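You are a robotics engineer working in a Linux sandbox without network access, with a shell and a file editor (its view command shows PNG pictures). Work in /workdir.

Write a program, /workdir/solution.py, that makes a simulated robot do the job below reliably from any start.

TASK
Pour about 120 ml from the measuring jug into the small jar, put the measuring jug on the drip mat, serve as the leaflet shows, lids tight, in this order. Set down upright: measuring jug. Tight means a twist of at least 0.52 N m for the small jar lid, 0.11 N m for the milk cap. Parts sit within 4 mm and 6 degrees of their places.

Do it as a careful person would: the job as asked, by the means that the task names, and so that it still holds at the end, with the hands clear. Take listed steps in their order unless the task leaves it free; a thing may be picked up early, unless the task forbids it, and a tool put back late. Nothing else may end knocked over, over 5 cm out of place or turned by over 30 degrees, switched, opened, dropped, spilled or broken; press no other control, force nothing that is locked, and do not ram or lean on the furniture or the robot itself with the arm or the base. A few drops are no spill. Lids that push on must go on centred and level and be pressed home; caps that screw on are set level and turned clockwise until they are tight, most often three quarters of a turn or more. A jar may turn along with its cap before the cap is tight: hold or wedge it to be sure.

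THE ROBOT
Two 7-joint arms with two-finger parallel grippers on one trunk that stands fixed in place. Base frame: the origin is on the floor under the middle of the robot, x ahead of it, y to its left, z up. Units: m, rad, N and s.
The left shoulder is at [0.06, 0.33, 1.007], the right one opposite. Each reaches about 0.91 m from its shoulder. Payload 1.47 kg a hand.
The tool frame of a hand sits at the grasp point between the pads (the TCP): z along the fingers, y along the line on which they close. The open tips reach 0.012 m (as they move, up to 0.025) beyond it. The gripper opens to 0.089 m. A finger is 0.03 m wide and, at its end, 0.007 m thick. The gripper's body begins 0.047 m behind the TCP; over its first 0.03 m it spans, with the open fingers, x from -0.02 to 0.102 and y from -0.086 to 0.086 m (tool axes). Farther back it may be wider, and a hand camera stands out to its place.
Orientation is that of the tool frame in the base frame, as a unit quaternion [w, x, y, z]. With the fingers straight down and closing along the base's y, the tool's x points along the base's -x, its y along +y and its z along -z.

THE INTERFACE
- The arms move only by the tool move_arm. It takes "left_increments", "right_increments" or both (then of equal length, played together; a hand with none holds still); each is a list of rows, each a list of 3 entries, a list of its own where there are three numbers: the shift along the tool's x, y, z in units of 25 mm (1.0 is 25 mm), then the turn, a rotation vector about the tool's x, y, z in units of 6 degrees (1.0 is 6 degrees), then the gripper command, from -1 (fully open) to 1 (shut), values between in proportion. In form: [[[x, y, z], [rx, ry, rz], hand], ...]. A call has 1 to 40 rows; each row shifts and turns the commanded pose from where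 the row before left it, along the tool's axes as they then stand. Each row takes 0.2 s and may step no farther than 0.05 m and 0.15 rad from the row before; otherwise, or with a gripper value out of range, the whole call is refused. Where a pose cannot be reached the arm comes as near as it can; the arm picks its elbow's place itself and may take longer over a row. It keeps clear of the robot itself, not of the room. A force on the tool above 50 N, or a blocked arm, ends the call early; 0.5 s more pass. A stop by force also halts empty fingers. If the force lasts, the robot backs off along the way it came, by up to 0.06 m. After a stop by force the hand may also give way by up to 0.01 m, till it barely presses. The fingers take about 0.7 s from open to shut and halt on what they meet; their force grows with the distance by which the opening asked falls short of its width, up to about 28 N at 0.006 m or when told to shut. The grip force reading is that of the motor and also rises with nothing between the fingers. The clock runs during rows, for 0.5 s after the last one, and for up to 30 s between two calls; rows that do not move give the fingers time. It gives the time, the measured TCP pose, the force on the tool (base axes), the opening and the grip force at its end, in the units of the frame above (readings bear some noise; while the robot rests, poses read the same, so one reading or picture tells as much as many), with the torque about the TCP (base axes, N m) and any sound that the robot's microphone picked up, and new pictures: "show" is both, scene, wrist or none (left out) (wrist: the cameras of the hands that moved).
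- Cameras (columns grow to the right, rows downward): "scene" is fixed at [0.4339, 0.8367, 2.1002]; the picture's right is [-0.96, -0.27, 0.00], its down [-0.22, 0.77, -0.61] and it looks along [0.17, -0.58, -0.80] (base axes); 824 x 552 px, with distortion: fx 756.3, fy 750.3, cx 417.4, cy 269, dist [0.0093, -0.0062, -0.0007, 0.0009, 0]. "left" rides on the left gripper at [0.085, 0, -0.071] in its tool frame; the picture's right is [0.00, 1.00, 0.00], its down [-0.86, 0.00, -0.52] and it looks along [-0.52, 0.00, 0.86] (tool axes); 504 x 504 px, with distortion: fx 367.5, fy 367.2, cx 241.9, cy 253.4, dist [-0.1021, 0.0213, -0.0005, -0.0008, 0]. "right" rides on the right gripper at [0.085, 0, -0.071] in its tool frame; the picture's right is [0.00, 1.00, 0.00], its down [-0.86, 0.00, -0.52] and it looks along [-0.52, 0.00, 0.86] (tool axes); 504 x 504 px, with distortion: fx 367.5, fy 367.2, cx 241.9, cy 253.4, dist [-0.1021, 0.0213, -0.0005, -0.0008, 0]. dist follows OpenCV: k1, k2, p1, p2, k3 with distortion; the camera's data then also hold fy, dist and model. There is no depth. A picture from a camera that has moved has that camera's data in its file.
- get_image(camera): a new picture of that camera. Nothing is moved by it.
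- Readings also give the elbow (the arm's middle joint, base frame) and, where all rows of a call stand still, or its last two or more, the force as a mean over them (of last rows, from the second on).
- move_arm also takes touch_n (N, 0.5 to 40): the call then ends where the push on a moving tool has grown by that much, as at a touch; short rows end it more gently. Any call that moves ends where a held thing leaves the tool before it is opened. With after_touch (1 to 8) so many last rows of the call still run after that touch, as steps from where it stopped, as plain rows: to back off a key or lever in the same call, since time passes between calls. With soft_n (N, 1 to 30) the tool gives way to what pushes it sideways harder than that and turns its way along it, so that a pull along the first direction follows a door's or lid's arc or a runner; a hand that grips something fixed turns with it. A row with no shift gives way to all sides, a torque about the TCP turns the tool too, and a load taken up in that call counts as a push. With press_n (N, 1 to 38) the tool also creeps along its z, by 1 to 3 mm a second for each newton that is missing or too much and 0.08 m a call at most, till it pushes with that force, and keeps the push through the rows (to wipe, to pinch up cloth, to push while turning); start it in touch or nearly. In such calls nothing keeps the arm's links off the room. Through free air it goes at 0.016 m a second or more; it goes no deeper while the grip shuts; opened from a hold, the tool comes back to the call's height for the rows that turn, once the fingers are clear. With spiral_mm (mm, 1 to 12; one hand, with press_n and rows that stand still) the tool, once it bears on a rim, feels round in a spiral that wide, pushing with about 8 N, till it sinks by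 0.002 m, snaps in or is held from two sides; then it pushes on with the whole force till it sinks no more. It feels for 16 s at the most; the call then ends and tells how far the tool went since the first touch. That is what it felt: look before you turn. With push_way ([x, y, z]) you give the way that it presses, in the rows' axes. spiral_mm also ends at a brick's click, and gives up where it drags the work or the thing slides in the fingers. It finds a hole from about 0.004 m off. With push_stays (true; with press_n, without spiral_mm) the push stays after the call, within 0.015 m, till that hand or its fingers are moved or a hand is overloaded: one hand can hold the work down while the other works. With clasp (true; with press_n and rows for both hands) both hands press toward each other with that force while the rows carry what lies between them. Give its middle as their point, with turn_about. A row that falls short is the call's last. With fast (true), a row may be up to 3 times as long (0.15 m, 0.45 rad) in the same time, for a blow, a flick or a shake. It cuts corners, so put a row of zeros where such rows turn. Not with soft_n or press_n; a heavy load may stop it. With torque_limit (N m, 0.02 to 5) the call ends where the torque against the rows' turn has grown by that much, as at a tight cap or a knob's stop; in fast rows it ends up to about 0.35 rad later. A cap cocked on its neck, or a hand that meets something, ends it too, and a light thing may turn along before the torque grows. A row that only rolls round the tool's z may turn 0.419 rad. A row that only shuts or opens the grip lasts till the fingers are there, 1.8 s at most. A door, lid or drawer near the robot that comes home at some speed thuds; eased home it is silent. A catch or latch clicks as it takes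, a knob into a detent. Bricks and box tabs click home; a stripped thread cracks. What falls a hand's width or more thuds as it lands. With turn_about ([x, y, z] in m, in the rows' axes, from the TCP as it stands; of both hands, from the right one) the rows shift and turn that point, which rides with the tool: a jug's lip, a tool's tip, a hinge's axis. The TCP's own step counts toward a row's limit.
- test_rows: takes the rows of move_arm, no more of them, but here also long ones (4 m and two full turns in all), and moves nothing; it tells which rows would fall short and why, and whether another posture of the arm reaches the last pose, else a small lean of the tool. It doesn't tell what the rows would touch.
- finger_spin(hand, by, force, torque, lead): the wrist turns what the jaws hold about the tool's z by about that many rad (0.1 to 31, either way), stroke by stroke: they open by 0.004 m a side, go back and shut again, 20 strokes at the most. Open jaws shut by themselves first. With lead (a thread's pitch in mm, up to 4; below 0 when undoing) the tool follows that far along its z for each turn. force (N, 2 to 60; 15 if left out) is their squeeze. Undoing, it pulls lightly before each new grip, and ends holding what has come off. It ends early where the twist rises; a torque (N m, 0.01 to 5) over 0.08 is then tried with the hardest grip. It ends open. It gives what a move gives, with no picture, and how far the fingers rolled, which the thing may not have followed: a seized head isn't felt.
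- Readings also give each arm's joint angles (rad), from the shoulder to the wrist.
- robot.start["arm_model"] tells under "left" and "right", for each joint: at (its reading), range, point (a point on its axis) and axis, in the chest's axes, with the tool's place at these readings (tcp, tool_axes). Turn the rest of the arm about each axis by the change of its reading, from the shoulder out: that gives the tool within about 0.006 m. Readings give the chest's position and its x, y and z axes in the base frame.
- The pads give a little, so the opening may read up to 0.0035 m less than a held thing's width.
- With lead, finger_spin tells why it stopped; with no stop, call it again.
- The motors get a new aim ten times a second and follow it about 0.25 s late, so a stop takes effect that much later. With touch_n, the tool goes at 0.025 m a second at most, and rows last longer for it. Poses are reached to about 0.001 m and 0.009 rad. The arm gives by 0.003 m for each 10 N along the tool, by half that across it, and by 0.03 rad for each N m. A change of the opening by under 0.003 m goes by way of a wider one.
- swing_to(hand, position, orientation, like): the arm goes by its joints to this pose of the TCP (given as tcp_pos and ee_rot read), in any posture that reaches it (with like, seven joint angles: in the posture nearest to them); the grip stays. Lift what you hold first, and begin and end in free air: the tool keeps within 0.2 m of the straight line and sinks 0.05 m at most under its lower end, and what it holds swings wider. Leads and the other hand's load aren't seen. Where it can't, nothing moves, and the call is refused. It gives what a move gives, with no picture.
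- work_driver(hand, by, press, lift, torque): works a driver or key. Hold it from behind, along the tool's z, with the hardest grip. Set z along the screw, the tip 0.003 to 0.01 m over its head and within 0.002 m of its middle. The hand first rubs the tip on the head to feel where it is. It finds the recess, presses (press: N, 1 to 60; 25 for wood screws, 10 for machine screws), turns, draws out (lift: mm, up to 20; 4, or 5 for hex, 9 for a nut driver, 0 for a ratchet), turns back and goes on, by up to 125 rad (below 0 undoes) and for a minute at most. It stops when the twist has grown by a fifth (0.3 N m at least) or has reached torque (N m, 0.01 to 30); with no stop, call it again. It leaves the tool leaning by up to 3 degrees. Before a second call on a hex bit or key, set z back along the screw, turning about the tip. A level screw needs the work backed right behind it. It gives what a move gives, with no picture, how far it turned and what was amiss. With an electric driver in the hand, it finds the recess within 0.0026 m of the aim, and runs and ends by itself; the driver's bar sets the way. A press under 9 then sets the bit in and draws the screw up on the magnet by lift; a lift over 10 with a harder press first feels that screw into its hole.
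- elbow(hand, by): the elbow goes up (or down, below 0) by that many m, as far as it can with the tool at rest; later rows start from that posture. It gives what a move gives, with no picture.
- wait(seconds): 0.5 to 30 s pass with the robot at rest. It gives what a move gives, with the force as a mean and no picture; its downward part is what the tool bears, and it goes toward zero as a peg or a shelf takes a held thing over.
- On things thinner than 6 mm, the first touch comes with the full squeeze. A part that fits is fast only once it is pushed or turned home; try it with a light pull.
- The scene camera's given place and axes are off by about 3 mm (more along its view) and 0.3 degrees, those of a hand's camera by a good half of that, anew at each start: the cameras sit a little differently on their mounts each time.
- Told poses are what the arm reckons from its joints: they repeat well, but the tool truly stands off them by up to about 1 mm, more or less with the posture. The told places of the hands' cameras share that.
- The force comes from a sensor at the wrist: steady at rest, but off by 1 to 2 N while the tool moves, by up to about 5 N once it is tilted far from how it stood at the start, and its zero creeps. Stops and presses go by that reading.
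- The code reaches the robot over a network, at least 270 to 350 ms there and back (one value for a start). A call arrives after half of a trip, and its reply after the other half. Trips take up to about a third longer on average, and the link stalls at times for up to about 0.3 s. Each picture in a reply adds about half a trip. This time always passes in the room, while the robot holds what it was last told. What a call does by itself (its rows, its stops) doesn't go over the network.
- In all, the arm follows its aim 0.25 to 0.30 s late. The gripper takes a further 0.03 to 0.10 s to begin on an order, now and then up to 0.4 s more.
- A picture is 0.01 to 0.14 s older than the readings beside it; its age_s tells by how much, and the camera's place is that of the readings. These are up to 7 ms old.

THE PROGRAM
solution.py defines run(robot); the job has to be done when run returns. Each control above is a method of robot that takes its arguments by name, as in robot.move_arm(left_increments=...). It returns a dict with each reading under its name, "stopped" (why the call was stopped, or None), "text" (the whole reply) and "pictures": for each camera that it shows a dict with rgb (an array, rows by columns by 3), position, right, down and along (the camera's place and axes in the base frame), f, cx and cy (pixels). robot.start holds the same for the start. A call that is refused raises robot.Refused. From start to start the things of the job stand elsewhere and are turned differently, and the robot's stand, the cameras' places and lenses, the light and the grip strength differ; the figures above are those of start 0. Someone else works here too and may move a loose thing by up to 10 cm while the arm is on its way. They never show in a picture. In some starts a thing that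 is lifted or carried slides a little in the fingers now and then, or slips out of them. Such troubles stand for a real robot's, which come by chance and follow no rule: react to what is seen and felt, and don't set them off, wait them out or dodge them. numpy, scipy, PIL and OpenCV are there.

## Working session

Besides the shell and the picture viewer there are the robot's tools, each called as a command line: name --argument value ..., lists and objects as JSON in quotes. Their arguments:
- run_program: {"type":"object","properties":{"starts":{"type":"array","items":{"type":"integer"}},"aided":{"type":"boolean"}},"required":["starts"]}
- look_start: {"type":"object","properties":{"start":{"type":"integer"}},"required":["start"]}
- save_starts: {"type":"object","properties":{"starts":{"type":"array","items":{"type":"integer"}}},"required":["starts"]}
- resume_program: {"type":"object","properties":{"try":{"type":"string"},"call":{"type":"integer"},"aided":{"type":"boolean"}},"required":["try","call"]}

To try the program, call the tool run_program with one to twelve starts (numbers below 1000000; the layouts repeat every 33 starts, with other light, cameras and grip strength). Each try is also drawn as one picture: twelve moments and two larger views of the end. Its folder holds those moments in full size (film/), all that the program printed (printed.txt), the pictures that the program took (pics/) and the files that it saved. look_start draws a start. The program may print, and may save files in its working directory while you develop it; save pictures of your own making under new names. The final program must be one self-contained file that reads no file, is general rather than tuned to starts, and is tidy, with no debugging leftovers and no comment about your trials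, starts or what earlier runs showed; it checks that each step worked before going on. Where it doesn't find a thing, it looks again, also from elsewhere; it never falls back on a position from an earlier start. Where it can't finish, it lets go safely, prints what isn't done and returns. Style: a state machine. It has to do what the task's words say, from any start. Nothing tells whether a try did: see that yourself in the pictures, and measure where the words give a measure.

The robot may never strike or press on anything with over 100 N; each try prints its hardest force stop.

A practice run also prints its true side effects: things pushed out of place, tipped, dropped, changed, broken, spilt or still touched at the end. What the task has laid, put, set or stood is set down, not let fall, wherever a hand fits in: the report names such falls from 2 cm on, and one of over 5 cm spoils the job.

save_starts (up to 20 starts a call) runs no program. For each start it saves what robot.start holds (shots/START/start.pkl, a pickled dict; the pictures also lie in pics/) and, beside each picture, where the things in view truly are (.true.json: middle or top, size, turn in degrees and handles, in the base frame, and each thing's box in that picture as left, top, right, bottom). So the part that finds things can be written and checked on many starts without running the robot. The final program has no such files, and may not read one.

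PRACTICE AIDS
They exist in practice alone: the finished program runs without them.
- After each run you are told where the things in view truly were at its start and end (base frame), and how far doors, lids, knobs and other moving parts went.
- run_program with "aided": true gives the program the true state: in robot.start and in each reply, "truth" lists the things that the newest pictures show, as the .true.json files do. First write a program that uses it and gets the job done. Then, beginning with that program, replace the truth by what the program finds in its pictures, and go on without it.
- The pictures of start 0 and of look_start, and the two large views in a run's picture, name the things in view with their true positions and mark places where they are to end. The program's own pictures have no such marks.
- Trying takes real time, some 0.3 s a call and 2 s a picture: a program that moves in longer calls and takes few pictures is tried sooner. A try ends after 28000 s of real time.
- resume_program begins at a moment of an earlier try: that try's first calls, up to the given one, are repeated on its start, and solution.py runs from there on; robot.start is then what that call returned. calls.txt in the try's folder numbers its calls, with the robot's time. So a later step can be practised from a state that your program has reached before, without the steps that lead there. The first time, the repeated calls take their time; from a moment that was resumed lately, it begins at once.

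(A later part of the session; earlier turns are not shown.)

```bash
cd /workdir && cat src/38_looks.py src/40_vision.py
```

```text
# ---------------------------------------------------------------------------------------- how things look

# Colours, against that of the counter: log red over green, log blue over green, log brightness.
BARE, WHITE, CREAM, GREY = (0, 0, 0), (-0.13, 0.21, 0.45), (-0.08, 0.15, 0.35), (-0.06, 0.15, -0.37)
RED, GREEN, BLUE, YELLOW = (0.86, 0.13, -0.7), (-1.19, -0.27, -0.5), (-0.81, 0.81, -0.3), (0.1, -0.6, -0.15)
ORANGE, BROWN, TEAK, BIRCH = (0.5, -0.6, -0.7), (0.16, -0.04, -0.95), (0.23, -0.21, -0.53), (0.12, -0.2, -0.2)
STEEL, BLACK = (-0.05, 0.11, -0.15), (-0.09, 0.2, -0.8)


def pieces(corners, step):
    """Middles and spans of the pieces that a chain of straight lines falls into."""
    corners = np.array(corners, float)
    counts = np.ceil(norm(np.diff(corners, axis=0)) / step).astype(int)
    stops = np.concatenate([np.linspace(a, b, count, endpoint=False)
                            for a, b, count in zip(corners, corners[1:], counts)] + [corners[-1:]])
    return (stops[1:] + stops[:-1]) / 2, np.diff(stops, axis=0)


class Look:
    """The lines and colours that a thing shows; it is described in mm.

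    A line is a short piece of a cone's side: middle, span, radius (its sign picks the side) and slope.
    A patch is a piece of surface: middle, normal times area, and colour. The core is where the thing's
    main colour is found however it lies: height, extent along the base's x and y, and colour.
    """

    def __init__(self, step, core=None):
        self.step, self.core = step, core
        self.middle, self.extent = np.zeros(3), 0.0
        self.lines, self.patches = np.zeros((0, 8)), np.zeros((0, 9))
        self.profile, self.boxes = None, []

    def add_lines(self, middles, spans, radii, slopes):
        radii, slopes = np.broadcast_arrays(radii, slopes, middles[:, 0])[:2]
        for side in (1, -1) if radii.any() else (1,):
            rows = np.column_stack([middles * MM, spans * MM, side * radii * MM, slopes])
            self.lines = np.concatenate([self.lines, rows])
        self.middle = (self.lines[:, :3].min(0) + self.lines[:, :3].max(0)) / 2
        self.extent = (norm(self.lines[:, :3] - self.middle) + self.lines[:, 6]).max()
        return self

    def add_patches(self, middles, normals, colour):
        self.patches = np.concatenate([self.patches, np.hstack(np.broadcast_arrays(middles * MM, normals, colour))])
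        return self

    def wire(self, *corners, radius=0.0):
        return self.add_lines(*pieces(corners, self.step), radius, 0.0)

    def ring(self, radius, z, x=0.0, y=0.0):
        count = max(16, int(np.ceil(2 * np.pi * radius / min(self.step, 4))))
        return self.wire(*(x, y, z) + radius / np.cos(np.pi / count) * direction(np.linspace(0, 360, count + 1)))

    def oblong(self, left, right, near, far, z, corner=1.0):
        for y in near, far:
            self.wire((left + corner, y, z), (right - corner, y, z))
        for x in left, right:
            self.wire((x, near + corner, z), (x, far - corner, z))
        return self

    def box(self, left, right, half, low, high, colour, corner=1.0):
        self.boxes.append(slab(left, right, half, low, high))
        x, y = np.meshgrid((left + right) / 2 + spaced((right - left) / 2 - 8, 20), spaced(half - 8, 20))
        self.add_patches(np.column_stack([x.ravel(), y.ravel(), high + 0 * x.ravel()]), Z, colour)
        return self.oblong(left, right, -half, half, high, corner)

    def wall(self, *profile, colour=None):
        """A turned surface; its profile is a list of radii and heights, anticlockwise round the material."""
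        (radii, heights), (outward, upward) = (part.T for part in pieces(profile, self.step))
        steep = upward > 0
        self.add_lines(np.outer(heights[steep], Z), np.outer(upward[steep], Z), radii[steep],
                       outward[steep] / upward[steep])
        radial = direction(np.arange(0, 360, 30))
        for (radius, z), (out, up) in zip(*pieces(profile, 3 * self.step)) if colour else ():
            self.add_patches(radius * radial + z * Z, radius * (up * radial - out * Z), colour)
        return self

    def solid(self, *profile):
        """Makes a turned body opaque."""
        self.profile = np.array(profile).T * MM
        return self

    def contains(self, points, margin):
        inside = distance_to(self.boxes, points, 0.01) < margin
        if self.profile is not None:
            radii, heights = self.profile
            z = points[..., 2]
            inside |= ((norm(points[..., :2]) < np.interp(z, heights, radii) + margin)
                       & (z > heights[0] - margin) & (z < heights[-1] + margin))
        return inside


def closure(look, radius, low, colour):
    top = low + 14
    return (look.solid((radius, low), (radius, top)).ring(radius, low + 0.8).ring(radius - 0.1, top)
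            .wall((radius, low + 1), (radius, top - 1), colour=colour).wall((radius - 2, top), (0, top), colour=colour))


def jar_handle(look):
    return look.wire((34, 0, 73.5), (48, 0, 73.8), (53.5, 0, 70), (55.3, 0, 63), (55.3, 0, 42), (53.5, 0, 36),
                     (48, 0, 32.3), (34, 0, 28.3), radius=4.9)


def jug_handle(look):
    return look.wire((46, 0, 112), (58, 0, 111), (65, 0, 107), (68.5, 0, 100), (68.5, 0, 68), (63.5, 0, 35), radius=4.7)


def glass_jar(look):
    return jar_handle(look).wall((31.7, 4), (31.7, 77)).ring(31.3, 0.7)


def serving_board():
    look = Look(5, (26, 116, 300, TEAK)).box(-150, 150, 58, 0, 26, TEAK).oblong(14, 66, -43.45, -37.15, 26)
    for part, diameter in (JAR, 66.5), (BOTTLE, 42), (VIAL, 30), (STRAW, 13.5), (STIRRER, 9.5):
        look.ring(diameter / 2, 26, *PLACES[part][1][:2, 3] / MM)
    return look


LOOKS = {
    BOARD: serving_board(),
    HOLDER: Look(6, (8, 64, 440, WHITE)).box(-220, 220, 32, 0, 8, WHITE).box(150, 218, 16, 8, 30, WHITE)
    .box(52, 113, 10, 8, 18, WHITE),
    MAT: Look(5, (4, 110, 110, RED)).box(-55, 55, 55, 0, 6, RED, corner=10),
    JUG: jug_handle(Look(4, (20, 60, 60, GREY))).wall((33, 2), (36, 34), colour=GREY).wall((36, 34), (42.5, 116))
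    .ring(32.7, 0.3).ring(44.3, 121),
    CLOSED_JAR: closure(glass_jar(Look(4, (100, 56, 56, GREEN))), 31.3, 91, GREEN),
    JAR: glass_jar(Look(4)).wall((28.2, 88), (28.2, 101)).ring(28.2, 102).ring(25.4, 102).ring(31.7, 78),
    LID: closure(Look(3, (10, 56, 56, GREEN)), 31.3, 0, GREEN).ring(29.5, 0),
    CAP: closure(Look(2.5, (10, 28, 28, BLUE)), 16.25, 0, BLUE).ring(14, 0),
    BOTTLE: Look(2.5, (22, 32, 32, CREAM)).solid((19, 0), (20, 2), (20, 45), (12.4, 58), (12, 74))
    .wall((20, 2), (20, 45), (13, 57), colour=CREAM).wall((12.35, 60), (12.35, 73), colour=WHITE)
    .ring(19.7, 1.5).ring(12, 74).ring(8.8, 74),
    VIAL: Look(2.5, (16, 22, 22, ORANGE)).solid((14, 0), (14, 46), (11.6, 53), (11.6, 62))
    .wall((14, 1), (14, 44), colour=ORANGE).wall((14, 46), (11.6, 53), (11.6, 62), colour=WHITE)
    .ring(13.8, 1).ring(14, 46).ring(11.4, 62).ring(8.1, 62),
    CORK: Look(2, (13, 18, 18, BROWN)).solid((7.2, 0), (7.5, 8.9), (12, 9), (12, 19.5), (10.5, 21))
    .wall((7.5, 0), (7.5, 9), colour=BIRCH).wall((7.5, 9), (12, 9), (12, 19.5), (0, 19.5), colour=BROWN)
    .ring(7, 0).ring(12, 9.1).ring(11.8, 19.6),
    COLLAR: Look(2.5, (14, 34, 34, YELLOW)).solid((18.4, 0), (18.4, 18))
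    .wall((18.4, 0), (18.4, 18), (8, 18), colour=YELLOW).ring(18.4, 0.6).ring(18.2, 18).ring(6, 18),
    STRAW: Look(4, (6, 10, 10, STEEL)).solid((6, 0), (6, 160)).wall((6, 0), (6, 160), colour=STEEL)
    .ring(6, 0).ring(6, 160).ring(4.7, 160),
    STIRRER: Look(3, (5, 8, 8, BIRCH)).solid((3, 0), (4, 2), (4, 126), (7, 132), (7, 146), (5, 150))
    .wall((4, 2), (4, 126), (7, 132), (7, 146), colour=BIRCH).ring(3.9, 1).ring(5, 150),
    TAG: Look(2.5, (5, 40, 40, BLACK)).box(-25, 25, 2.5, 0, 46, BLACK).oblong(-25, 25, -2.5, 2.5, 0)}
for corner_x, corner_y in itertools.product((-25, 25), (-2.5, 2.5)):
    LOOKS[TAG].wire((corner_x, corner_y, 1), (corner_x, corner_y, 45))
    LOOKS[TAG].add_patches(np.array([(corner_x / 2, corner_y, z) for z in (8, 20)]), corner_y * Y, BLACK)
# A handle is looked for only where it stands out from its vessel.
HANDLES = {JUG: (jug_handle(Look(4)), Look(4).solid((36, 0), (46, 122)).wall((36, 0), (46, 122)))}
HANDLES[JAR] = HANDLES[CLOSED_JAR] = (jar_handle(Look(1.5)), Look(4).solid((35, -2), (35, 107)))
# What each thing hides of others.
SCREENS = {**LOOKS, JUG: HANDLES[JUG][1]}
# The outline of the wide open fingers, in the tool frame.
FINGERS = Look(2)
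for mirror, ends in itertools.product((1, -1), [
        ((9.7, 45, 11.8), (-12.3, 45, 11.8)), ((-15.5, 45, 7.3), (-15.5, 45, -17.7)),
        ((13.7, 47.5, 12.6), (13.7, 52, 12.6)), ((13.7, 53.35, 9.3), (13.7, 53.35, 2.3))]):
    FINGERS.wire(*np.array(ends) * (1, mirror, 1))


# ------------------------------------------------------------------------------------------------- vision

STRAY = 0.13
CERTAIN, SURE, LIKELY = 0.62, 0.52, 0.35
HANDLE_SEEN = 22
JAR_FLOOR, JAR_ML_PER_M = 0.0062, 2700
FILLINGS = np.arange(0, 190, 0.5)
RAY = np.cumsum(np.minimum(1.5 * 1.25 ** np.arange(40), 5)) * MM
# Two convex pieces of a finger, by their corners: half its breadth, out from the pad, back from the tip (mm).
FINGER_PIECES = [[(15.5, 0, 0), (15.5, 8, 0), (15.5, 0, 40), (15.5, 14, 40), (8, 15, 9)],
                 [(18, 3, 38), (12, 21, 32), (14, 40, 62), (18, 3, 50)]]


def sample(image, pixels):
    """An image's values at pixel positions; zero outside of it."""
    flat = pixels.reshape(-1, 2).astype(np.float32)
    sheet = np.zeros((len(flat) // 256 + 1, 256, 2), np.float32)
    sheet.reshape(-1, 2)[:len(flat)] = flat
    values = cv2.remap(image, sheet, None, cv2.INTER_LINEAR)
    return values.reshape((-1,) + image.shape[2:])[:len(flat)].reshape(pixels.shape[:-1] + image.shape[2:])


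def blurred(image, sigma):
    return cv2.GaussianBlur(image, (0, 0), sigma)


def likeness(seen, colours):
    """How well colours that are seen agree with the given ones, which glare may have paled."""
    colours = np.asarray(colours)
    miss = seen - colours
    paling = (np.array(WHITE) - colours) * (0.5, 0.5, 0)
    share = np.clip((miss * paling).sum(-1) / ((paling ** 2).sum(-1) + 1e-6), -0.3, 1)
    miss = miss - share[..., None] * paling
    tolerance = 0.06 + 0.15 * norm(colours[..., :2])
    return np.exp(-0.5 * ((norm(miss[..., :2]) / tolerance) ** 2 + (miss[..., 2] / 0.5) ** 2))


def distinctness(seen, colour, background):
    """How much more like a colour than like their background the colours that are seen are."""
    lead = likeness(seen, colour) - np.maximum(likeness(seen, background), likeness(seen, BARE))
    return np.clip(lead / (1.01 - likeness(np.array(colour), background)), 0, 1)


class Picture:
    """A camera's picture, with its edges, its colours, and the parts of it that the robot itself covers."""

    def __init__(self, data, camera, arm):
        self.axes, self.eye = camera[:3, :3].T, origin(camera)
        self.arm, self.tool = arm, arm and arm.pose
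        self.focal = np.array([data["f"], data.get("fy", data["f"])])
        self.centre = np.array([data["cx"], data["cy"]]) - 0.5
        self.distortion = data.get("dist", np.zeros(5))
        self.rgb = np.asarray(data["rgb"], np.float32)
        self.tones = np.log(blurred(self.rgb, 1.2) + 6) @ np.array([[1, 0, 1 / 3], [-1, -1, 1 / 3], [0, 1, 1 / 3]], "f")
        self.counter_tone = None
        smooth = blurred(self.rgb, 0.7)
        self.slopes = [cv2.Sobel(smooth, -1, dx, 1 - dx, scale=1 / 8) for dx in (1, 0)]
        gx, gy = self.slopes
        xx, xy, yy = (blurred((a * b).sum(2), 0.8) for a, b in ((gx, gx), (gx, gy), (gy, gy)))
        self.faint = (3 * np.percentile(xx + yy, 30) + (blurred(self.rgb.mean(2), 3) / 50) ** 2).astype("f")
        self.edges = blurred(np.dstack([xx - yy, 2 * xy]) / (xx + yy + self.faint)[..., None], 1.2)
        self.free_depth = np.full(self.rgb.shape[:2], 9, np.float32)

    def project(self, points):
        local = (points - self.eye) @ self.axes.T
        depth = np.maximum(local[..., 2], 1e-3)
        x, y = np.clip(local[..., 0] / depth, -3, 3), np.clip(local[..., 1] / depth, -3, 3)
        k1, k2, p1, p2, k3 = self.distortion
        r = np.minimum(x * x + y * y, 1.5)
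        gain = 1 + r * (k1 + r * (k2 + r * k3)) + 2 * (p1 * y + p2 * x)
        return np.stack([x * gain + p2 * r, y * gain + p1 * r], -1) * self.focal + self.centre

    def depth(self, points):
        return (points - self.eye) @ self.axes[2]

    def shows(self, points):
        depth = self.depth(points)
        return (depth > 0.03) & (depth < sample(self.free_depth, np.round(self.project(points))))

    def cover_balls(self, centres, radii):
        depths, pixels = self.depth(centres), self.project(centres)
        for i in np.argsort(-depths):
            if depths[i] > radii[i]:
                cv2.circle(self.free_depth, pixels[i].astype(int).tolist(), int(self.focal[0] * radii[i] / depths[i]) + 2,
                           float(depths[i] - radii[i]), -1)

    def cover_fingers(self, tool, width):
        for side, piece in itertools.product((-1, 1), FINGER_PIECES):
            corners = [(sign * half * MM, side * (width / 2 + out * MM), tip_reach(width) - back * MM)
                       for half, out, back in piece for sign in (-1, 1)]
            if piece is FINGER_PIECES[1]:
                corners += [(x, side * y, -0.06) for x in (-0.02, 0.02) for y in (0.012, 0.07)]
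            hull = cv2.convexHull(self.project(apply(tool, corners)).astype(np.int32))
            cv2.fillConvexPoly(self.free_depth, hull, 0)
            cv2.polylines(self.free_depth, [hull], True, 0, 5)

    def colours(self, points):
        return np.maximum(sample(self.tones, self.project(points)) - self.counter_tone, (-9, -0.6, -9))


class Outline:
    """The lines and patches of a thing that a picture would show if the thing had a given pose."""

    def __init__(self, look, pose, picture, others):
        self.picture = picture
        eye = apply(inverse(pose), picture.eye)
        middles, spans, radii, slopes = np.split(look.lines, [3, 6, 7], 1)
        axes = unit(spans)
        along = ((eye - middles) * axes).sum(1, keepdims=True)
        toward = eye - middles - along * axes
        cosine = (abs(radii) + slopes * along) / np.maximum(norm(toward), 1e-9)[:, None]
        sine = np.sign(radii) * np.sqrt(np.maximum(1 - cosine ** 2, 0))
        outward = cosine * unit(toward) + sine * np.cross(axes, unit(toward))
        spots, normals, colours = np.split(look.patches, 3, 1)
        areas = (normals * unit(eye - spots)).sum(1) - 0.25 * norm(normals)
        points = np.concatenate([middles + abs(radii) * outward, spots])
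        seen = np.concatenate([abs(cosine[:, 0]) < 1, areas > 0]) & picture.shows(apply(pose, points))
        rays = points[seen, None] + unit(eye - points[seen])[:, None] * RAY[:, None]
        hidden = look.contains(rays, -0.0003)
        for other, place in others:
            a, b = apply(pose, look.middle) - picture.eye, apply(place, other.middle) - picture.eye
            if len(rays) and norm(unit(a) - unit(b)) < look.extent / norm(a) + other.extent / norm(b):
                hidden |= other.contains(apply(inverse(place) @ pose, rays), 0.0)
        seen[seen] = ~hidden.any(1)
        points, lines, patches = apply(pose, points), seen[:len(middles)], seen[len(middles):]
        self.points, self.spots = points[:len(middles)][lines], points[len(middles):][patches]
        self.cores = apply(pose, middles[lines])
        self.colours, self.areas = colours[patches], areas[patches] / (areas[patches].sum() + 1e-9)
        spans = (spans + slopes * outward * norm(spans)[:, None])[lines] @ pose[:3, :3].T
        strokes = picture.project(self.points + spans / 2) - picture.project(self.points - spans / 2)
        self.lengths, self.normals = norm(strokes), unit(strokes[:, ::-1] * (1, -1))

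    def on_edges(self, shifts):
        """The share of the lines that run near edges, for each shift of the thing."""
        nx, ny = self.normals.T
        wanted = np.column_stack([nx * nx - ny * ny, 2 * nx * ny]) * self.lengths[:, None] / (self.lengths.sum() + 1e-9)
        return (sample(self.picture.edges, self.picture.project(self.points + shifts[:, None])) * wanted).sum((1, 2))

    def in_colour(self, shifts=np.zeros(3)):
        """The share of the patches that have their colour, for each shift of the thing."""
        if not len(self.spots):
            return 0.5
        return likeness(self.picture.colours(self.spots + shifts[..., None, :]), self.colours) @ self.areas

    def sharpness(self):
        """For each line, how clearly it lies on an edge."""
        misses, clarity = self.misses(2.5)
        return clarity * np.exp(-(misses / 1.5) ** 2)

    def glassiness(self):
        """For each line, how much it looks like the rim of glass: a faint edge, dark on the line or pale inside it."""
        across = self.picture.project(self.points)[:, None] + np.arange(-3, 4)[:, None] * self.normals[:, None]
        light = np.log(sample(self.picture.rgb, across).mean(2) + 6)
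        dark = light @ (0.22, 0.28, -0.25, -0.5, -0.25, 0.28, 0.22) / (0.06 + abs(light @ (1, 1, 0, 0, 0, -1, -1)))
        inward = 0.55 * (self.cores - self.points)
        red, blue, bright = (self.picture.colours(self.points + inward) - self.picture.colours(self.points - inward)).T
        faint = np.exp(-(bright / 0.3) ** 2 - ((blue - red) / 0.5) ** 2)
        return 2 * self.sharpness() * faint * np.clip(np.maximum(dark, (blue - red) / 0.11), -1, 1)

    def closeness(self):
        """The share of the lines that lie right on edges, once a small error of the camera's aim is allowed for."""
        misses, clarity = self.misses(2.5)
        weighted = self.normals.T * clarity * self.lengths
        aim = np.linalg.solve(weighted @ self.normals + 0.1 * self.lengths.sum() * np.eye(2), weighted @ misses)
        return np.average(clarity * np.exp(-((misses - self.normals @ aim) / 1.5) ** 2), weights=self.lengths)

    def misses(self, reach):
        """For each line, how many pixels off the best edge within reach is, and how clear that edge is."""
        picture, steps = self.picture, np.arange(-reach - 1, reach + 1.1, 0.5)
        pixels = picture.project(self.points)
        across = pixels[:, None] + steps[:, None] * self.normals[:, None]
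        along = (self.normals[:, ::-1] * (1, -1) * np.clip(self.lengths / 3, 0.7, 2)[:, None])[:, None]
        gx, gy = (sum(sample(slope, across + k * along) for k in (-1, 0, 1)) / 3 for slope in picture.slopes)
        nx, ny = self.normals.T[:, :, None, None]
        strength, skew = norm(gx * nx + gy * ny), norm(gx * ny - gy * nx)
        before, here, after = strength[:, :-2], strength[:, 1:-1], strength[:, 2:]
        peaks = here * ((here >= before) & (here > after) & (here > 1.5 * skew[:, 1:-1]))
        best = np.arange(len(pixels)), np.argmax(np.sqrt(peaks) * np.exp(-(steps[1:-1] / reach) ** 2), 1)
        fraction = (after - before)[best] / np.maximum(2 * (2 * here - before - after)[best], 1e-6)
        clarity = peaks[best] ** 2 / (peaks[best] ** 2 + sample(picture.faint, pixels) + 1e-6)
        return steps[1:-1][best[1]] + 0.5 * np.clip(fraction, -0.5, 0.5), clarity

    def rates(self, pivot):
        """How many pixels each line moves across itself as the thing shifts, and as it turns about a point."""
        pixels = self.picture.project(self.points)
        shifts = np.stack([((self.picture.project(self.points + 1e-5 * axis) - pixels) * self.normals).sum(1) / 1e-5
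                           for axis in (X, Y, Z)], 1)
        return np.hstack([shifts, np.cross(self.points - pivot, shifts)])


class Freedom:
    """How far a pose may be off: shifts (mm) along, and turns (degrees) about, the axes of a frame."""

    def __init__(self, shifts, turns, axes=np.eye(3), pivot=None):
        both = np.kron(np.eye(2), axes)
        self.stiffness = both @ np.diag(np.concatenate([np.array(shifts) * MM, np.radians(turns)]) ** -2) @ both.T
        self.pivot = pivot


RESTING = Freedom((30, 30, 0.3), (0.15, 0.15, 20))
LEANING = Freedom((30, 30, 6), (15, 15, 20))


class Match:
    """How well pictures bear out a pose of a thing."""

    def __init__(self, pose, outlines):
        self.pose = pose
        lengths = np.array([outline.lengths.sum() for outline in outlines])
        lines, colours = np.array([(outline.closeness(), outline.in_colour()) for outline in outlines]).reshape(-1, 2).T
        self.length = lengths.sum()
        self.lines, self.colours = lines @ lengths / (self.length + 20), colours @ lengths / (self.length + 20)
        self.quality = 0.7 * self.lines + 0.3 * self.colours
        self.evidence = (self.quality - 0.3) * np.sqrt(self.length) * (1.1 if lean_of(pose) < 35 else 1)
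        self.handle_seen = True


class Finder:
    """Fits the pose of one look to a set of pictures; others lists the looks and poses of what may hide it."""

    def __init__(self, look, pictures, others=()):
        self.look, self.pictures, self.others = look, pictures, others

    def outlines(self, pose):
        outlines = [Outline(self.look, pose, picture, self.others) for picture in self.pictures]
        return [outline for outline in outlines if outline.lengths.sum() > 1]

    def match(self, pose):
        return Match(pose, self.outlines(pose))

    def scan(self, poses, shifts):
        """The poses, each moved by the shift that suits it best; the likeliest first."""
        found = []
        for pose in poses:
            total, length = np.zeros(len(shifts)), 20
            for outline in self.outlines(pose):
                merit = 0.75 * outline.on_edges(shifts) + 0.25 * outline.in_colour(shifts) - 0.2
                total += merit * outline.lengths.sum()
                length += outline.lengths.sum()
            found.append((total.max() / np.sqrt(length), shifted(pose, shifts[np.argmax(total)])))
        return [pose for _, pose in sorted(found, key=lambda entry: -entry[0])]

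    def refine(self, pose, freedom=RESTING, expected=None, reaches=(5, 4, 3, 2.5, 2)):
        """Draws the outline onto the pictures' edges, by least squares."""
        expected = pose if expected is None else expected
        anchor = self.look.middle if freedom.pivot is None else apply(inverse(expected), freedom.pivot)
        for reach in reaches:
            outlines, pivot = self.outlines(pose), apply(pose, anchor)
            if not outlines:
                break
            misses, clarity = np.hstack([outline.misses(reach) for outline in outlines])
            rates = np.concatenate([outline.rates(pivot) for outline in outlines])
            trust = clarity * np.concatenate([outline.lengths for outline in outlines]) / 8
            drift = np.concatenate([pivot - apply(expected, anchor), expected[:3, :3] @ turn_between(expected, pose)])
            step = np.zeros(6)
            for scale in reach, reach / 2, reach / 3:
                weighted = rates.T * trust / (1 + ((misses - rates @ step) / scale) ** 2)
                step = np.linalg.solve(weighted @ rates + freedom.stiffness,
                                       weighted @ misses - freedom.stiffness @ drift)
            pose = shifted(turned(pose, step[3:], np.degrees(norm(step[3:])), pivot), step[:3])
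        return self.match(pose)


def patch_of(reach, step, across=X, along=Y):
    """Shifts that fill a disc."""
    return np.array([a * across + b * along for a, b in itertools.product(spaced(reach, step), repeat=2)
                     if np.hypot(a, b) < reach + step / 2])
```

```bash
cd /workdir && cat src/42_eyes.py
```

```text
# How far a part leans when it has fallen over, and how far it may lean when it is propped up on something.
LIES = {BOTTLE: (90,), VIAL: (90,), CORK: (90, 62), CAP: (90,), STRAW: (90,), STIRRER: (90,), TAG: (90,)}
LEANS = {BOTTLE: (65, 45, 25), VIAL: (65, 45, 25), CAP: (25, 50, 155), LID: (12, 28)}


def camera_pose(data):
    pose = frame(data["position"])
    pose[:3, :3] = np.transpose([data["right"], data["down"], data["along"]])
    return pose


def floor_under(points, thing):
    """The height of what a thing would rest on at each point."""
    heights = np.full(points.shape[:-1], COUNTER)
    for flat, top in (MAT, MAT_FLOOR), (HOLDER, 0.008), (BOARD, BOARD.height):
        if thing not in FLAT and flat.pose is not None:
            heights[distance_to(flat.blocks()[:1], points * (1, 1, 0) + (COUNTER + 0.003) * Z) < 0] = COUNTER + top
    return heights


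def stances(thing, foot, rarity):
    """Poses in which a thing can rest on a surface: standing (rarity 0), also fallen (1), also propped up (2)."""
    if thing in FLAT:
        return [frame(foot, turn - 90) for turn in spaced(45 if thing is MAT or rarity else 18, 0.35 / thing.extent)]
    poses = [] if thing in SOCKETS else [frame(foot)]
    if thing in ((), (CORK,), (CORK, LID, CAP))[rarity]:
        poses.append(turned(frame(foot + thing.height * Z), X, 180))
    lies, leans = LIES.get(thing, ()), LEANS.get(thing, ())
    for lean in ((), leans[:1] if thing in TWISTS else lies, lies + leans)[rarity]:
        sine, cosine = np.sin(np.radians(lean)), np.cos(np.radians(lean))
        middle = frame(Z * max(part[3] * sine + (thing.height / 2 - z) * cosine for part in thing.bulk for z in part[4:6]))
        poses += [frame(foot, yaw) @ turned(middle, X, lean) @ frame(-Z * thing.height / 2)
                  for yaw in np.arange(0, 360, min(0.5 / thing.extent, 20))]
    return poses


def berths(thing):
    """The poses that a thing has when it sits in its socket or in its place."""
    base, place = PLACES.get(thing, (None, None))
    poses = [HOLDER.pose @ SOCKETS[thing]] if thing in SOCKETS else []
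    if base and base.pose is not None:
        poses += [shifted(base.pose @ place, rise * Z) for rise in {0.0, 0.8 * PROUD.get(thing, 0.0)}]
    return poses


class Eyes:
    """Takes pictures and finds things in them."""

    def __init__(self, robot, arms):
        self.robot, self.arms = robot, arms
        self.mounts = {arm: inverse(arm.pose) @ camera_pose(robot.start["pictures"][arm.name]) for arm in arms}
        self.mount_errors = {arm: [] for arm in arms}
        self.counter_tones = {arm: [] for arm in arms + [None]}
        self.room = None

    def shoot(self, arm=None):
        """A new picture by a hand's camera, or by the scene camera."""
        name = arm.name if arm else "scene"
        if arm:
            arm.settle()
        return self.develop(self.robot.get_image(camera=name)["pictures"][name], arm)

    def develop(self, data, arm=None):
        picture = Picture(data, arm.pose @ self.mounts[arm] if arm else camera_pose(data), arm)
        if arm:
            self.correct_mount(arm, picture)
        outlines = [other.outline(hand=hand_balls([other.width])) for other in self.arms if other is not arm]
        picture.cover_balls(*(np.concatenate(part) for part in zip(*outlines)))
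        if arm:
            picture.cover_fingers(arm.pose, arm.width)
        self.balance(picture, self.counter_tones[arm])
        return picture

    def correct_mount(self, arm, picture):
        """Where the open fingers appear tells how the camera sits on its mount."""
        errors = self.mount_errors[arm]
        if arm.width > OPEN - 0.0007 and len(errors) < 5:
            finder = Finder(FINGERS, [picture])
            guesses = [shifted(arm.pose, picture.axes[2] * depth) for depth in spaced(0.004, 0.002)]
            guess = finder.scan(guesses, patch_of(0.006, 0.0007, *picture.axes[:2]))[0]
            match = finder.refine(guess, Freedom((3, 3, 3), (0.01, 0.01, 0.01)), arm.pose)
            if match.lines > 0.3:
                errors.append(origin(inverse(arm.pose) @ match.pose))
        if errors:
            picture.eye -= arm.pose[:3, :3] @ np.median(errors, 0)

    def correct_aims(self, pictures, things):
        """Turns the cameras on their mounts until all pictures agree on where some things are."""
        for reach in 8, 6, 4, 3, 2:
            normal = block_diag(np.eye(6) / np.radians(0.1) ** 2, *[RESTING.stiffness] * len(things))
            pull = np.zeros(len(normal))
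            for number, thing in enumerate(things, 1):
                for outline in self.finder(thing, pictures).outlines(thing.pose):
                    misses, clarity = outline.misses(reach)
                    tool, first = outline.picture.tool, 3 * self.arms.index(outline.picture.arm)
                    rates = np.zeros((len(misses), len(normal)))
                    rates[:, first:first + 3] = -outline.rates(origin(tool))[:, 3:] @ tool[:3, :3]
                    rates[:, 6 * number:6 * number + 6] = outline.rates(thing.middle) * (1, 1, 0, 0, 0, 1)
                    weighted = rates.T * clarity * outline.lengths / (30 + 30 * (2 * misses / reach) ** 2)
                    normal, pull = normal + weighted @ rates, pull + weighted @ misses
            turns, *steps = np.linalg.solve(normal, pull).reshape(-1, 2, 3)
            for thing, (shift, turn) in zip(things, steps):
                thing.move_to(shifted(turned(thing.pose, Z, np.degrees(turn[2]), thing.middle), shift))
            for arm, turn in zip(self.arms, turns):
                change = turned(frame(), turn, np.degrees(norm(turn)))
                self.mounts[arm] = change @ self.mounts[arm]
                for picture in (picture for picture in pictures if picture.arm is arm):
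                    motion = picture.tool @ change @ inverse(picture.tool)
                    picture.axes, picture.eye = picture.axes @ motion[:3, :3].T, apply(motion, picture.eye)

    def balance(self, picture, known):
        """Colours are judged against that of the bare counter."""
        room = self.room or Room(WORKSPACE)
        points = room.grid(0.02, 0.02).reshape(-1, 3)
        points = points[picture.shows(points) & (distance_to(room.clutter(), points) > 0.02)]
        if len(points) > 100 or not known:
            known.append(np.median(sample(picture.tones, picture.project(points)), 0))
        picture.counter_tone = np.median(known, 0)

    def finder(self, thing, pictures, look=None):
        poses = {other: other.pose for other in THINGS if other.pose is not None}
        poses.update({arm.held: arm.pose @ arm.hold for arm in self.arms if arm.held})
        return Finder(look or LOOKS[thing], pictures,
                      [(SCREENS[other], pose) for other, pose in poses.items() if other is not thing])

    def blobs(self, thing, pictures, near=None):
        """Points of the counter where the pictures show a thing's main colour, the clearest first."""
        room, step = self.room or Room(WORKSPACE), 0.004
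        height, size_x, size_y, colour = LOOKS[thing].core
        points = room.grid(step, 0.0)
        points[..., 2] = floor_under(points, thing) + height * MM
        distances = 0 if near is None else norm((points - near)[..., :2])
        background = np.zeros(points.shape) + BARE
        for flat in (BOARD, HOLDER) if thing not in FLAT else ():
            background[distance_to(flat.blocks(), points * (1, 1, 0) + COUNTER * Z) < 0.025] = LOOKS[flat].core[3]
        votes, count = np.zeros(points.shape[:2]), 0.5
        for picture in pictures:
            shown = picture.shows(points) & (distances < STRAY + thing.extent + 0.02)
            votes[shown] += distinctness(picture.colours(points[shown]), colour, background[shown])
            count = count + shown
        size = np.array([size_y, size_x]) * MM / step
        inner, outer = (cv2.blur(votes / count, np.ceil(span).astype(int).tolist()) for span in (size, size + 6))
        score = (inner - 0.8 * outer) * (distances < STRAY)
        if self.room:
            score *= 0.25 + distance_to(room.fixed, points) / 0.16
            score[:5] = score[distance_to(room.clutter(thing, *FLAT), points) < 0] = 0
        found, least = [], max(0.15 * score.max(), 0.02)
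        while len(found) < 8 and score.max() > least:
            found.append(points.reshape(-1, 3)[np.argmax(score)])
            score[norm(points - found[-1]) < 0.035] = 0
        return found

    def leads(self, thing, pictures, near):
        """Where to look for a thing and in how rare a stance: by its colour first, then where colour does not tell."""
        blobs = self.blobs(thing, pictures, near) if LOOKS[thing].core else []
        if near is not None:
            around = sorted(near + patch_of(STRAY, 0.04), key=lambda point: norm(point - near))
            return [(2, point) for point in blobs[:3]] + [(0, point) for point in around if thing not in FLAT]
        if thing in FLAT:
            return [(0, point) for point in blobs[:3]] + [(1, point) for point in blobs[:1]]
        along_holder = [apply(HOLDER.pose, (x, y, 0.03)) for x in spaced(0.21, 0.035) for y in (-0.02, 0.02)]
        return [(0, point) for point in blobs] + [(1, point) for point in blobs[:4]] + [
            (0, point) for point in along_holder]

    def find(self, thing, pictures, near=None):
        """Searches the counter, or more thoroughly the part of it round a point; returns the best match or None."""
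        matches = [self.settle_on(thing, pictures, pose) for pose in berths(thing)]
        shifts = patch_of(0.04, 0.004) if thing.extent > 0.075 else patch_of(0.012 + thing.extent / 2.5, 0.003)
        for rarity, point in self.leads(thing, pictures, near):
            if matches and max(match.quality for match in matches) > CERTAIN:
                break
            views = sorted((picture for picture in pictures if picture.shows(point + patch_of(0.02, 0.02)).any()),
                           key=lambda picture: norm(picture.eye - point) / picture.focal[0])
            finder = self.finder(thing, pictures if thing in FLAT else views[:3])
            for floor in np.unique(floor_under(point + patch_of(0.012, 0.012), thing)):
                poses = stances(thing, np.append(point[:2], floor), rarity)
                for pose in finder.scan(poses[:1], shifts) + finder.scan(poses[1:], shifts)[:4]:
                    propped = round(lean_of(pose)) in LEANS.get(thing, ())
                    match = finder.refine(pose, LEANING if propped else RESTING)
                    if not propped or 10 < lean_of(match.pose) % 90 < 82:
                        matches.append(self.finder(thing, pictures).match(match.pose))
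        best = max((match for match in matches if match.quality > LIKELY and self.has_room(thing, match.pose)),
                   key=lambda match: match.evidence, default=None)
        if best and thing in HANDLES:
            self.turn_to_handle(thing, best, pictures, 180, 0)
        if best and thing in TWISTS:
            self.turn_to_mouth(thing, best, pictures)
        return best

    def has_room(self, thing, pose):
        """Whether a thing could have a pose without being inside another one."""
        if thing in FLAT or lean_of(pose) < 4:
            return True
        middle = apply(pose, Z * thing.height / 2)
        return middle[2] > COUNTER and distance_to(self.room.clutter(thing), middle) > 0

    def settle_on(self, thing, pictures, pose):
        """The best match of a thing's body close to a pose; garnish may lean in its place on the board."""
        finder = self.finder(thing, pictures)
        if thing in SOCKETS and norm(origin(pose) - origin(BOARD.pose @ PLACES[thing][1])) < 0.005:
            pivot = apply(pose, 0.01 * Z)
            leans = [turned(frame(pivot - 0.01 * Z, yaw_of(pose)), way, norm(way), pivot) for way in patch_of(4.5, 0.75)]
            guess = finder.scan(leans, patch_of(0.001, 0.001))[0]
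            return finder.refine(guess, Freedom((1, 1, 0.3), (1, 1, 1), pivot=pivot))
        match = finder.refine(pose)
        guess = finder.scan([pose], patch_of(0.012, 0.0015))[0]
        if norm(origin(guess) - origin(match.pose)) > 0.0015:
            match = max(match, finder.refine(guess), key=lambda option: option.quality)
        return match

    def track(self, thing, pictures, pose):
        """The best match of a thing that is believed to have a pose."""
        match = self.settle_on(thing, pictures, pose)
        if thing in HANDLES:
            match.pose = frame(origin(match.pose), yaw_of(pose))
            self.turn_to_handle(thing, match, pictures, 15, HANDLE_SEEN)
        if thing in TWISTS and not thing.base:
            self.turn_to_mouth(thing, match, pictures)
        ray, shift = unit(origin(pose) + thing.height / 2 * Z - pictures[0].eye), origin(match.pose) - origin(pose)
        if thing in FLAT and match.length < 200 and norm(shift) < 0.01:
            match.pose = pose
        elif len(pictures) == 1 and norm(shift) < 0.01:
            # One view from low down tells little about the distance.
            away = direction(heading_of(ray))
            match.pose = shifted(match.pose, min(2 * ray[2] ** 2 - 1, 0) * (shift @ away) * away)
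        return match

    def turn_to_handle(self, thing, match, pictures, reach, trust):
        """Turns a match so that its handle is where the pictures show it; trust favours the present way."""
        handle, vessel = HANDLES[thing]
        finder = self.finder(thing, [view for view in pictures if view.shows(origin(match.pose) + 0.06 * Z)], handle)
        yaws = spaced(reach, 1.0 + reach / 360)
        scores = trust * np.exp(-(yaws / 10) ** 2)
        for i, yaw in enumerate(yaws):
            for outline in finder.outlines(match.pose @ frame(yaw=yaw)):
                points = outline.points[:, None]
                rays = points + unit(points - outline.picture.eye) * spaced(0.12, 0.005)[:, None]
                clear = ~vessel.contains(apply(inverse(match.pose), rays), 0.0).any(1)
                merit = outline.sharpness() - 0.1 if thing is JUG else outline.glassiness() - 0.03
                scores[i] += merit[clear] @ outline.lengths[clear]
        best = yaws[np.argmax(scores)]
        match.pose = match.pose @ frame(yaw=best)
        match.handle_seen = scores.max() > HANDLE_SEEN + 1.3 * scores[abs(wrap(yaws - best)) > 15].max(initial=0)

    @staticmethod
    def turn_to_mouth(lid, match, pictures):
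        """Turns a match of a lid or cap over if the wrong side is hollow; that side is darker within its rim."""
        radius, vote = LOOKS[lid].profile[0, 0], 0.0
        for picture in pictures:
            sight = picture.eye - origin(match.pose)
            facing = unit(sight) @ match.pose[:3, 2]
            rings = apply(match.pose, np.multiply.outer((radius - 0.0017, radius - 0.0048), direction(ALL_ROUND))
                          + (facing > 0) * lid.height * Z)
            rings = rings[:, picture.shows(rings).all(0)]
            if abs(facing) > 0.3 and norm(sight) < 0.3 and rings.shape[1] > 12:
                rim, within = np.log(np.ptp(sample(picture.rgb, picture.project(rings)) ** 2, axis=2) + 100).mean(1) / 2
                vote += facing * (rim - within - 0.17) - 0.03 * abs(facing)
        if vote > 0:
            match.pose = turned(match.pose, match.pose[:3, 0], 180, apply(match.pose, lid.height / 2 * Z))

    def in_hand(self, arm, pictures):
        """The pose of the held thing in the tool frame; it may have slid down or swung between the pads."""
        finder, tool = self.finder(arm.held, pictures), arm.pose
        expected = tool @ arm.hold
        pads, level = apply(expected, arm.grasp.point), frame(yaw=heading_of(tool[:3, 1]) - 90)[:3, :3]
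        match, *slid = (finder.refine(shifted(expected, -drop * Z), Freedom((1, 0.4, 1), (0.3, 0.5, 0.7), level, pads))
                        for drop in (0, 0.003, 0.006, 0.009))
        match = max([match] + slid, key=lambda option: option.lines + 0.06 * (option is match))
        # From the hand itself a swing shows clearly only on the jug when it hangs by its handle.
        dangles = arm.held is JUG and arm.grasp.width < JUG.radius
        plausible = 0.6 if len(pictures) > 1 else 0.47 if dangles else 0.2 if arm.held is JUG else LIKELY
        for reach, swings, swivel in (0.012, spaced(18, 2), 0), (0.02, spaced(39, 3), 21 * dangles):
            if match.lines > plausible and (swivel or not dangles):
                break
            guesses = [turned(turned(expected, expected[:3, 2], turn, pads), tool[:3, 1], swing, pads)
                       for swing, turn in itertools.product(swings, spaced(swivel, 3))]
            guess = finder.scan(guesses, patch_of(reach, reach / 8, tool[:3, 0], tool[:3, 2]))[0]
            swung = finder.refine(guess, Freedom((5, 0.7, 5), (2, 5, 2), level, pads))
            if swung.lines > max(match.lines + 0.07, LIKELY):
                match = swung
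        return inverse(tool) @ match.pose

    @staticmethod
    def surfaces(picture):
        """For each of FILLINGS, how clearly a picture from the side shows the surface of a dark drink in the jar."""
        sides = 0.031 * direction(heading_of(JAR.middle - picture.eye) + np.add.outer((0, 180), spaced(55, 2.5)))
        points = origin(JAR.pose) + sides + (JAR_FLOOR + FILLINGS[:, None, None, None] / JAR_ML_PER_M) * Z
        above, below = (picture.colours(points + rise * Z)[..., 2] for rise in (0.0015, -0.0015))
        shown = picture.shows(points + 0.002 * Z) & picture.shows(points - 0.002 * Z)
        steps = np.maximum(np.percentile((above - below) * shown, 45, axis=2), 0).sum(1)
        return np.convolve(steps, np.ones(9) / 9, "same")
```

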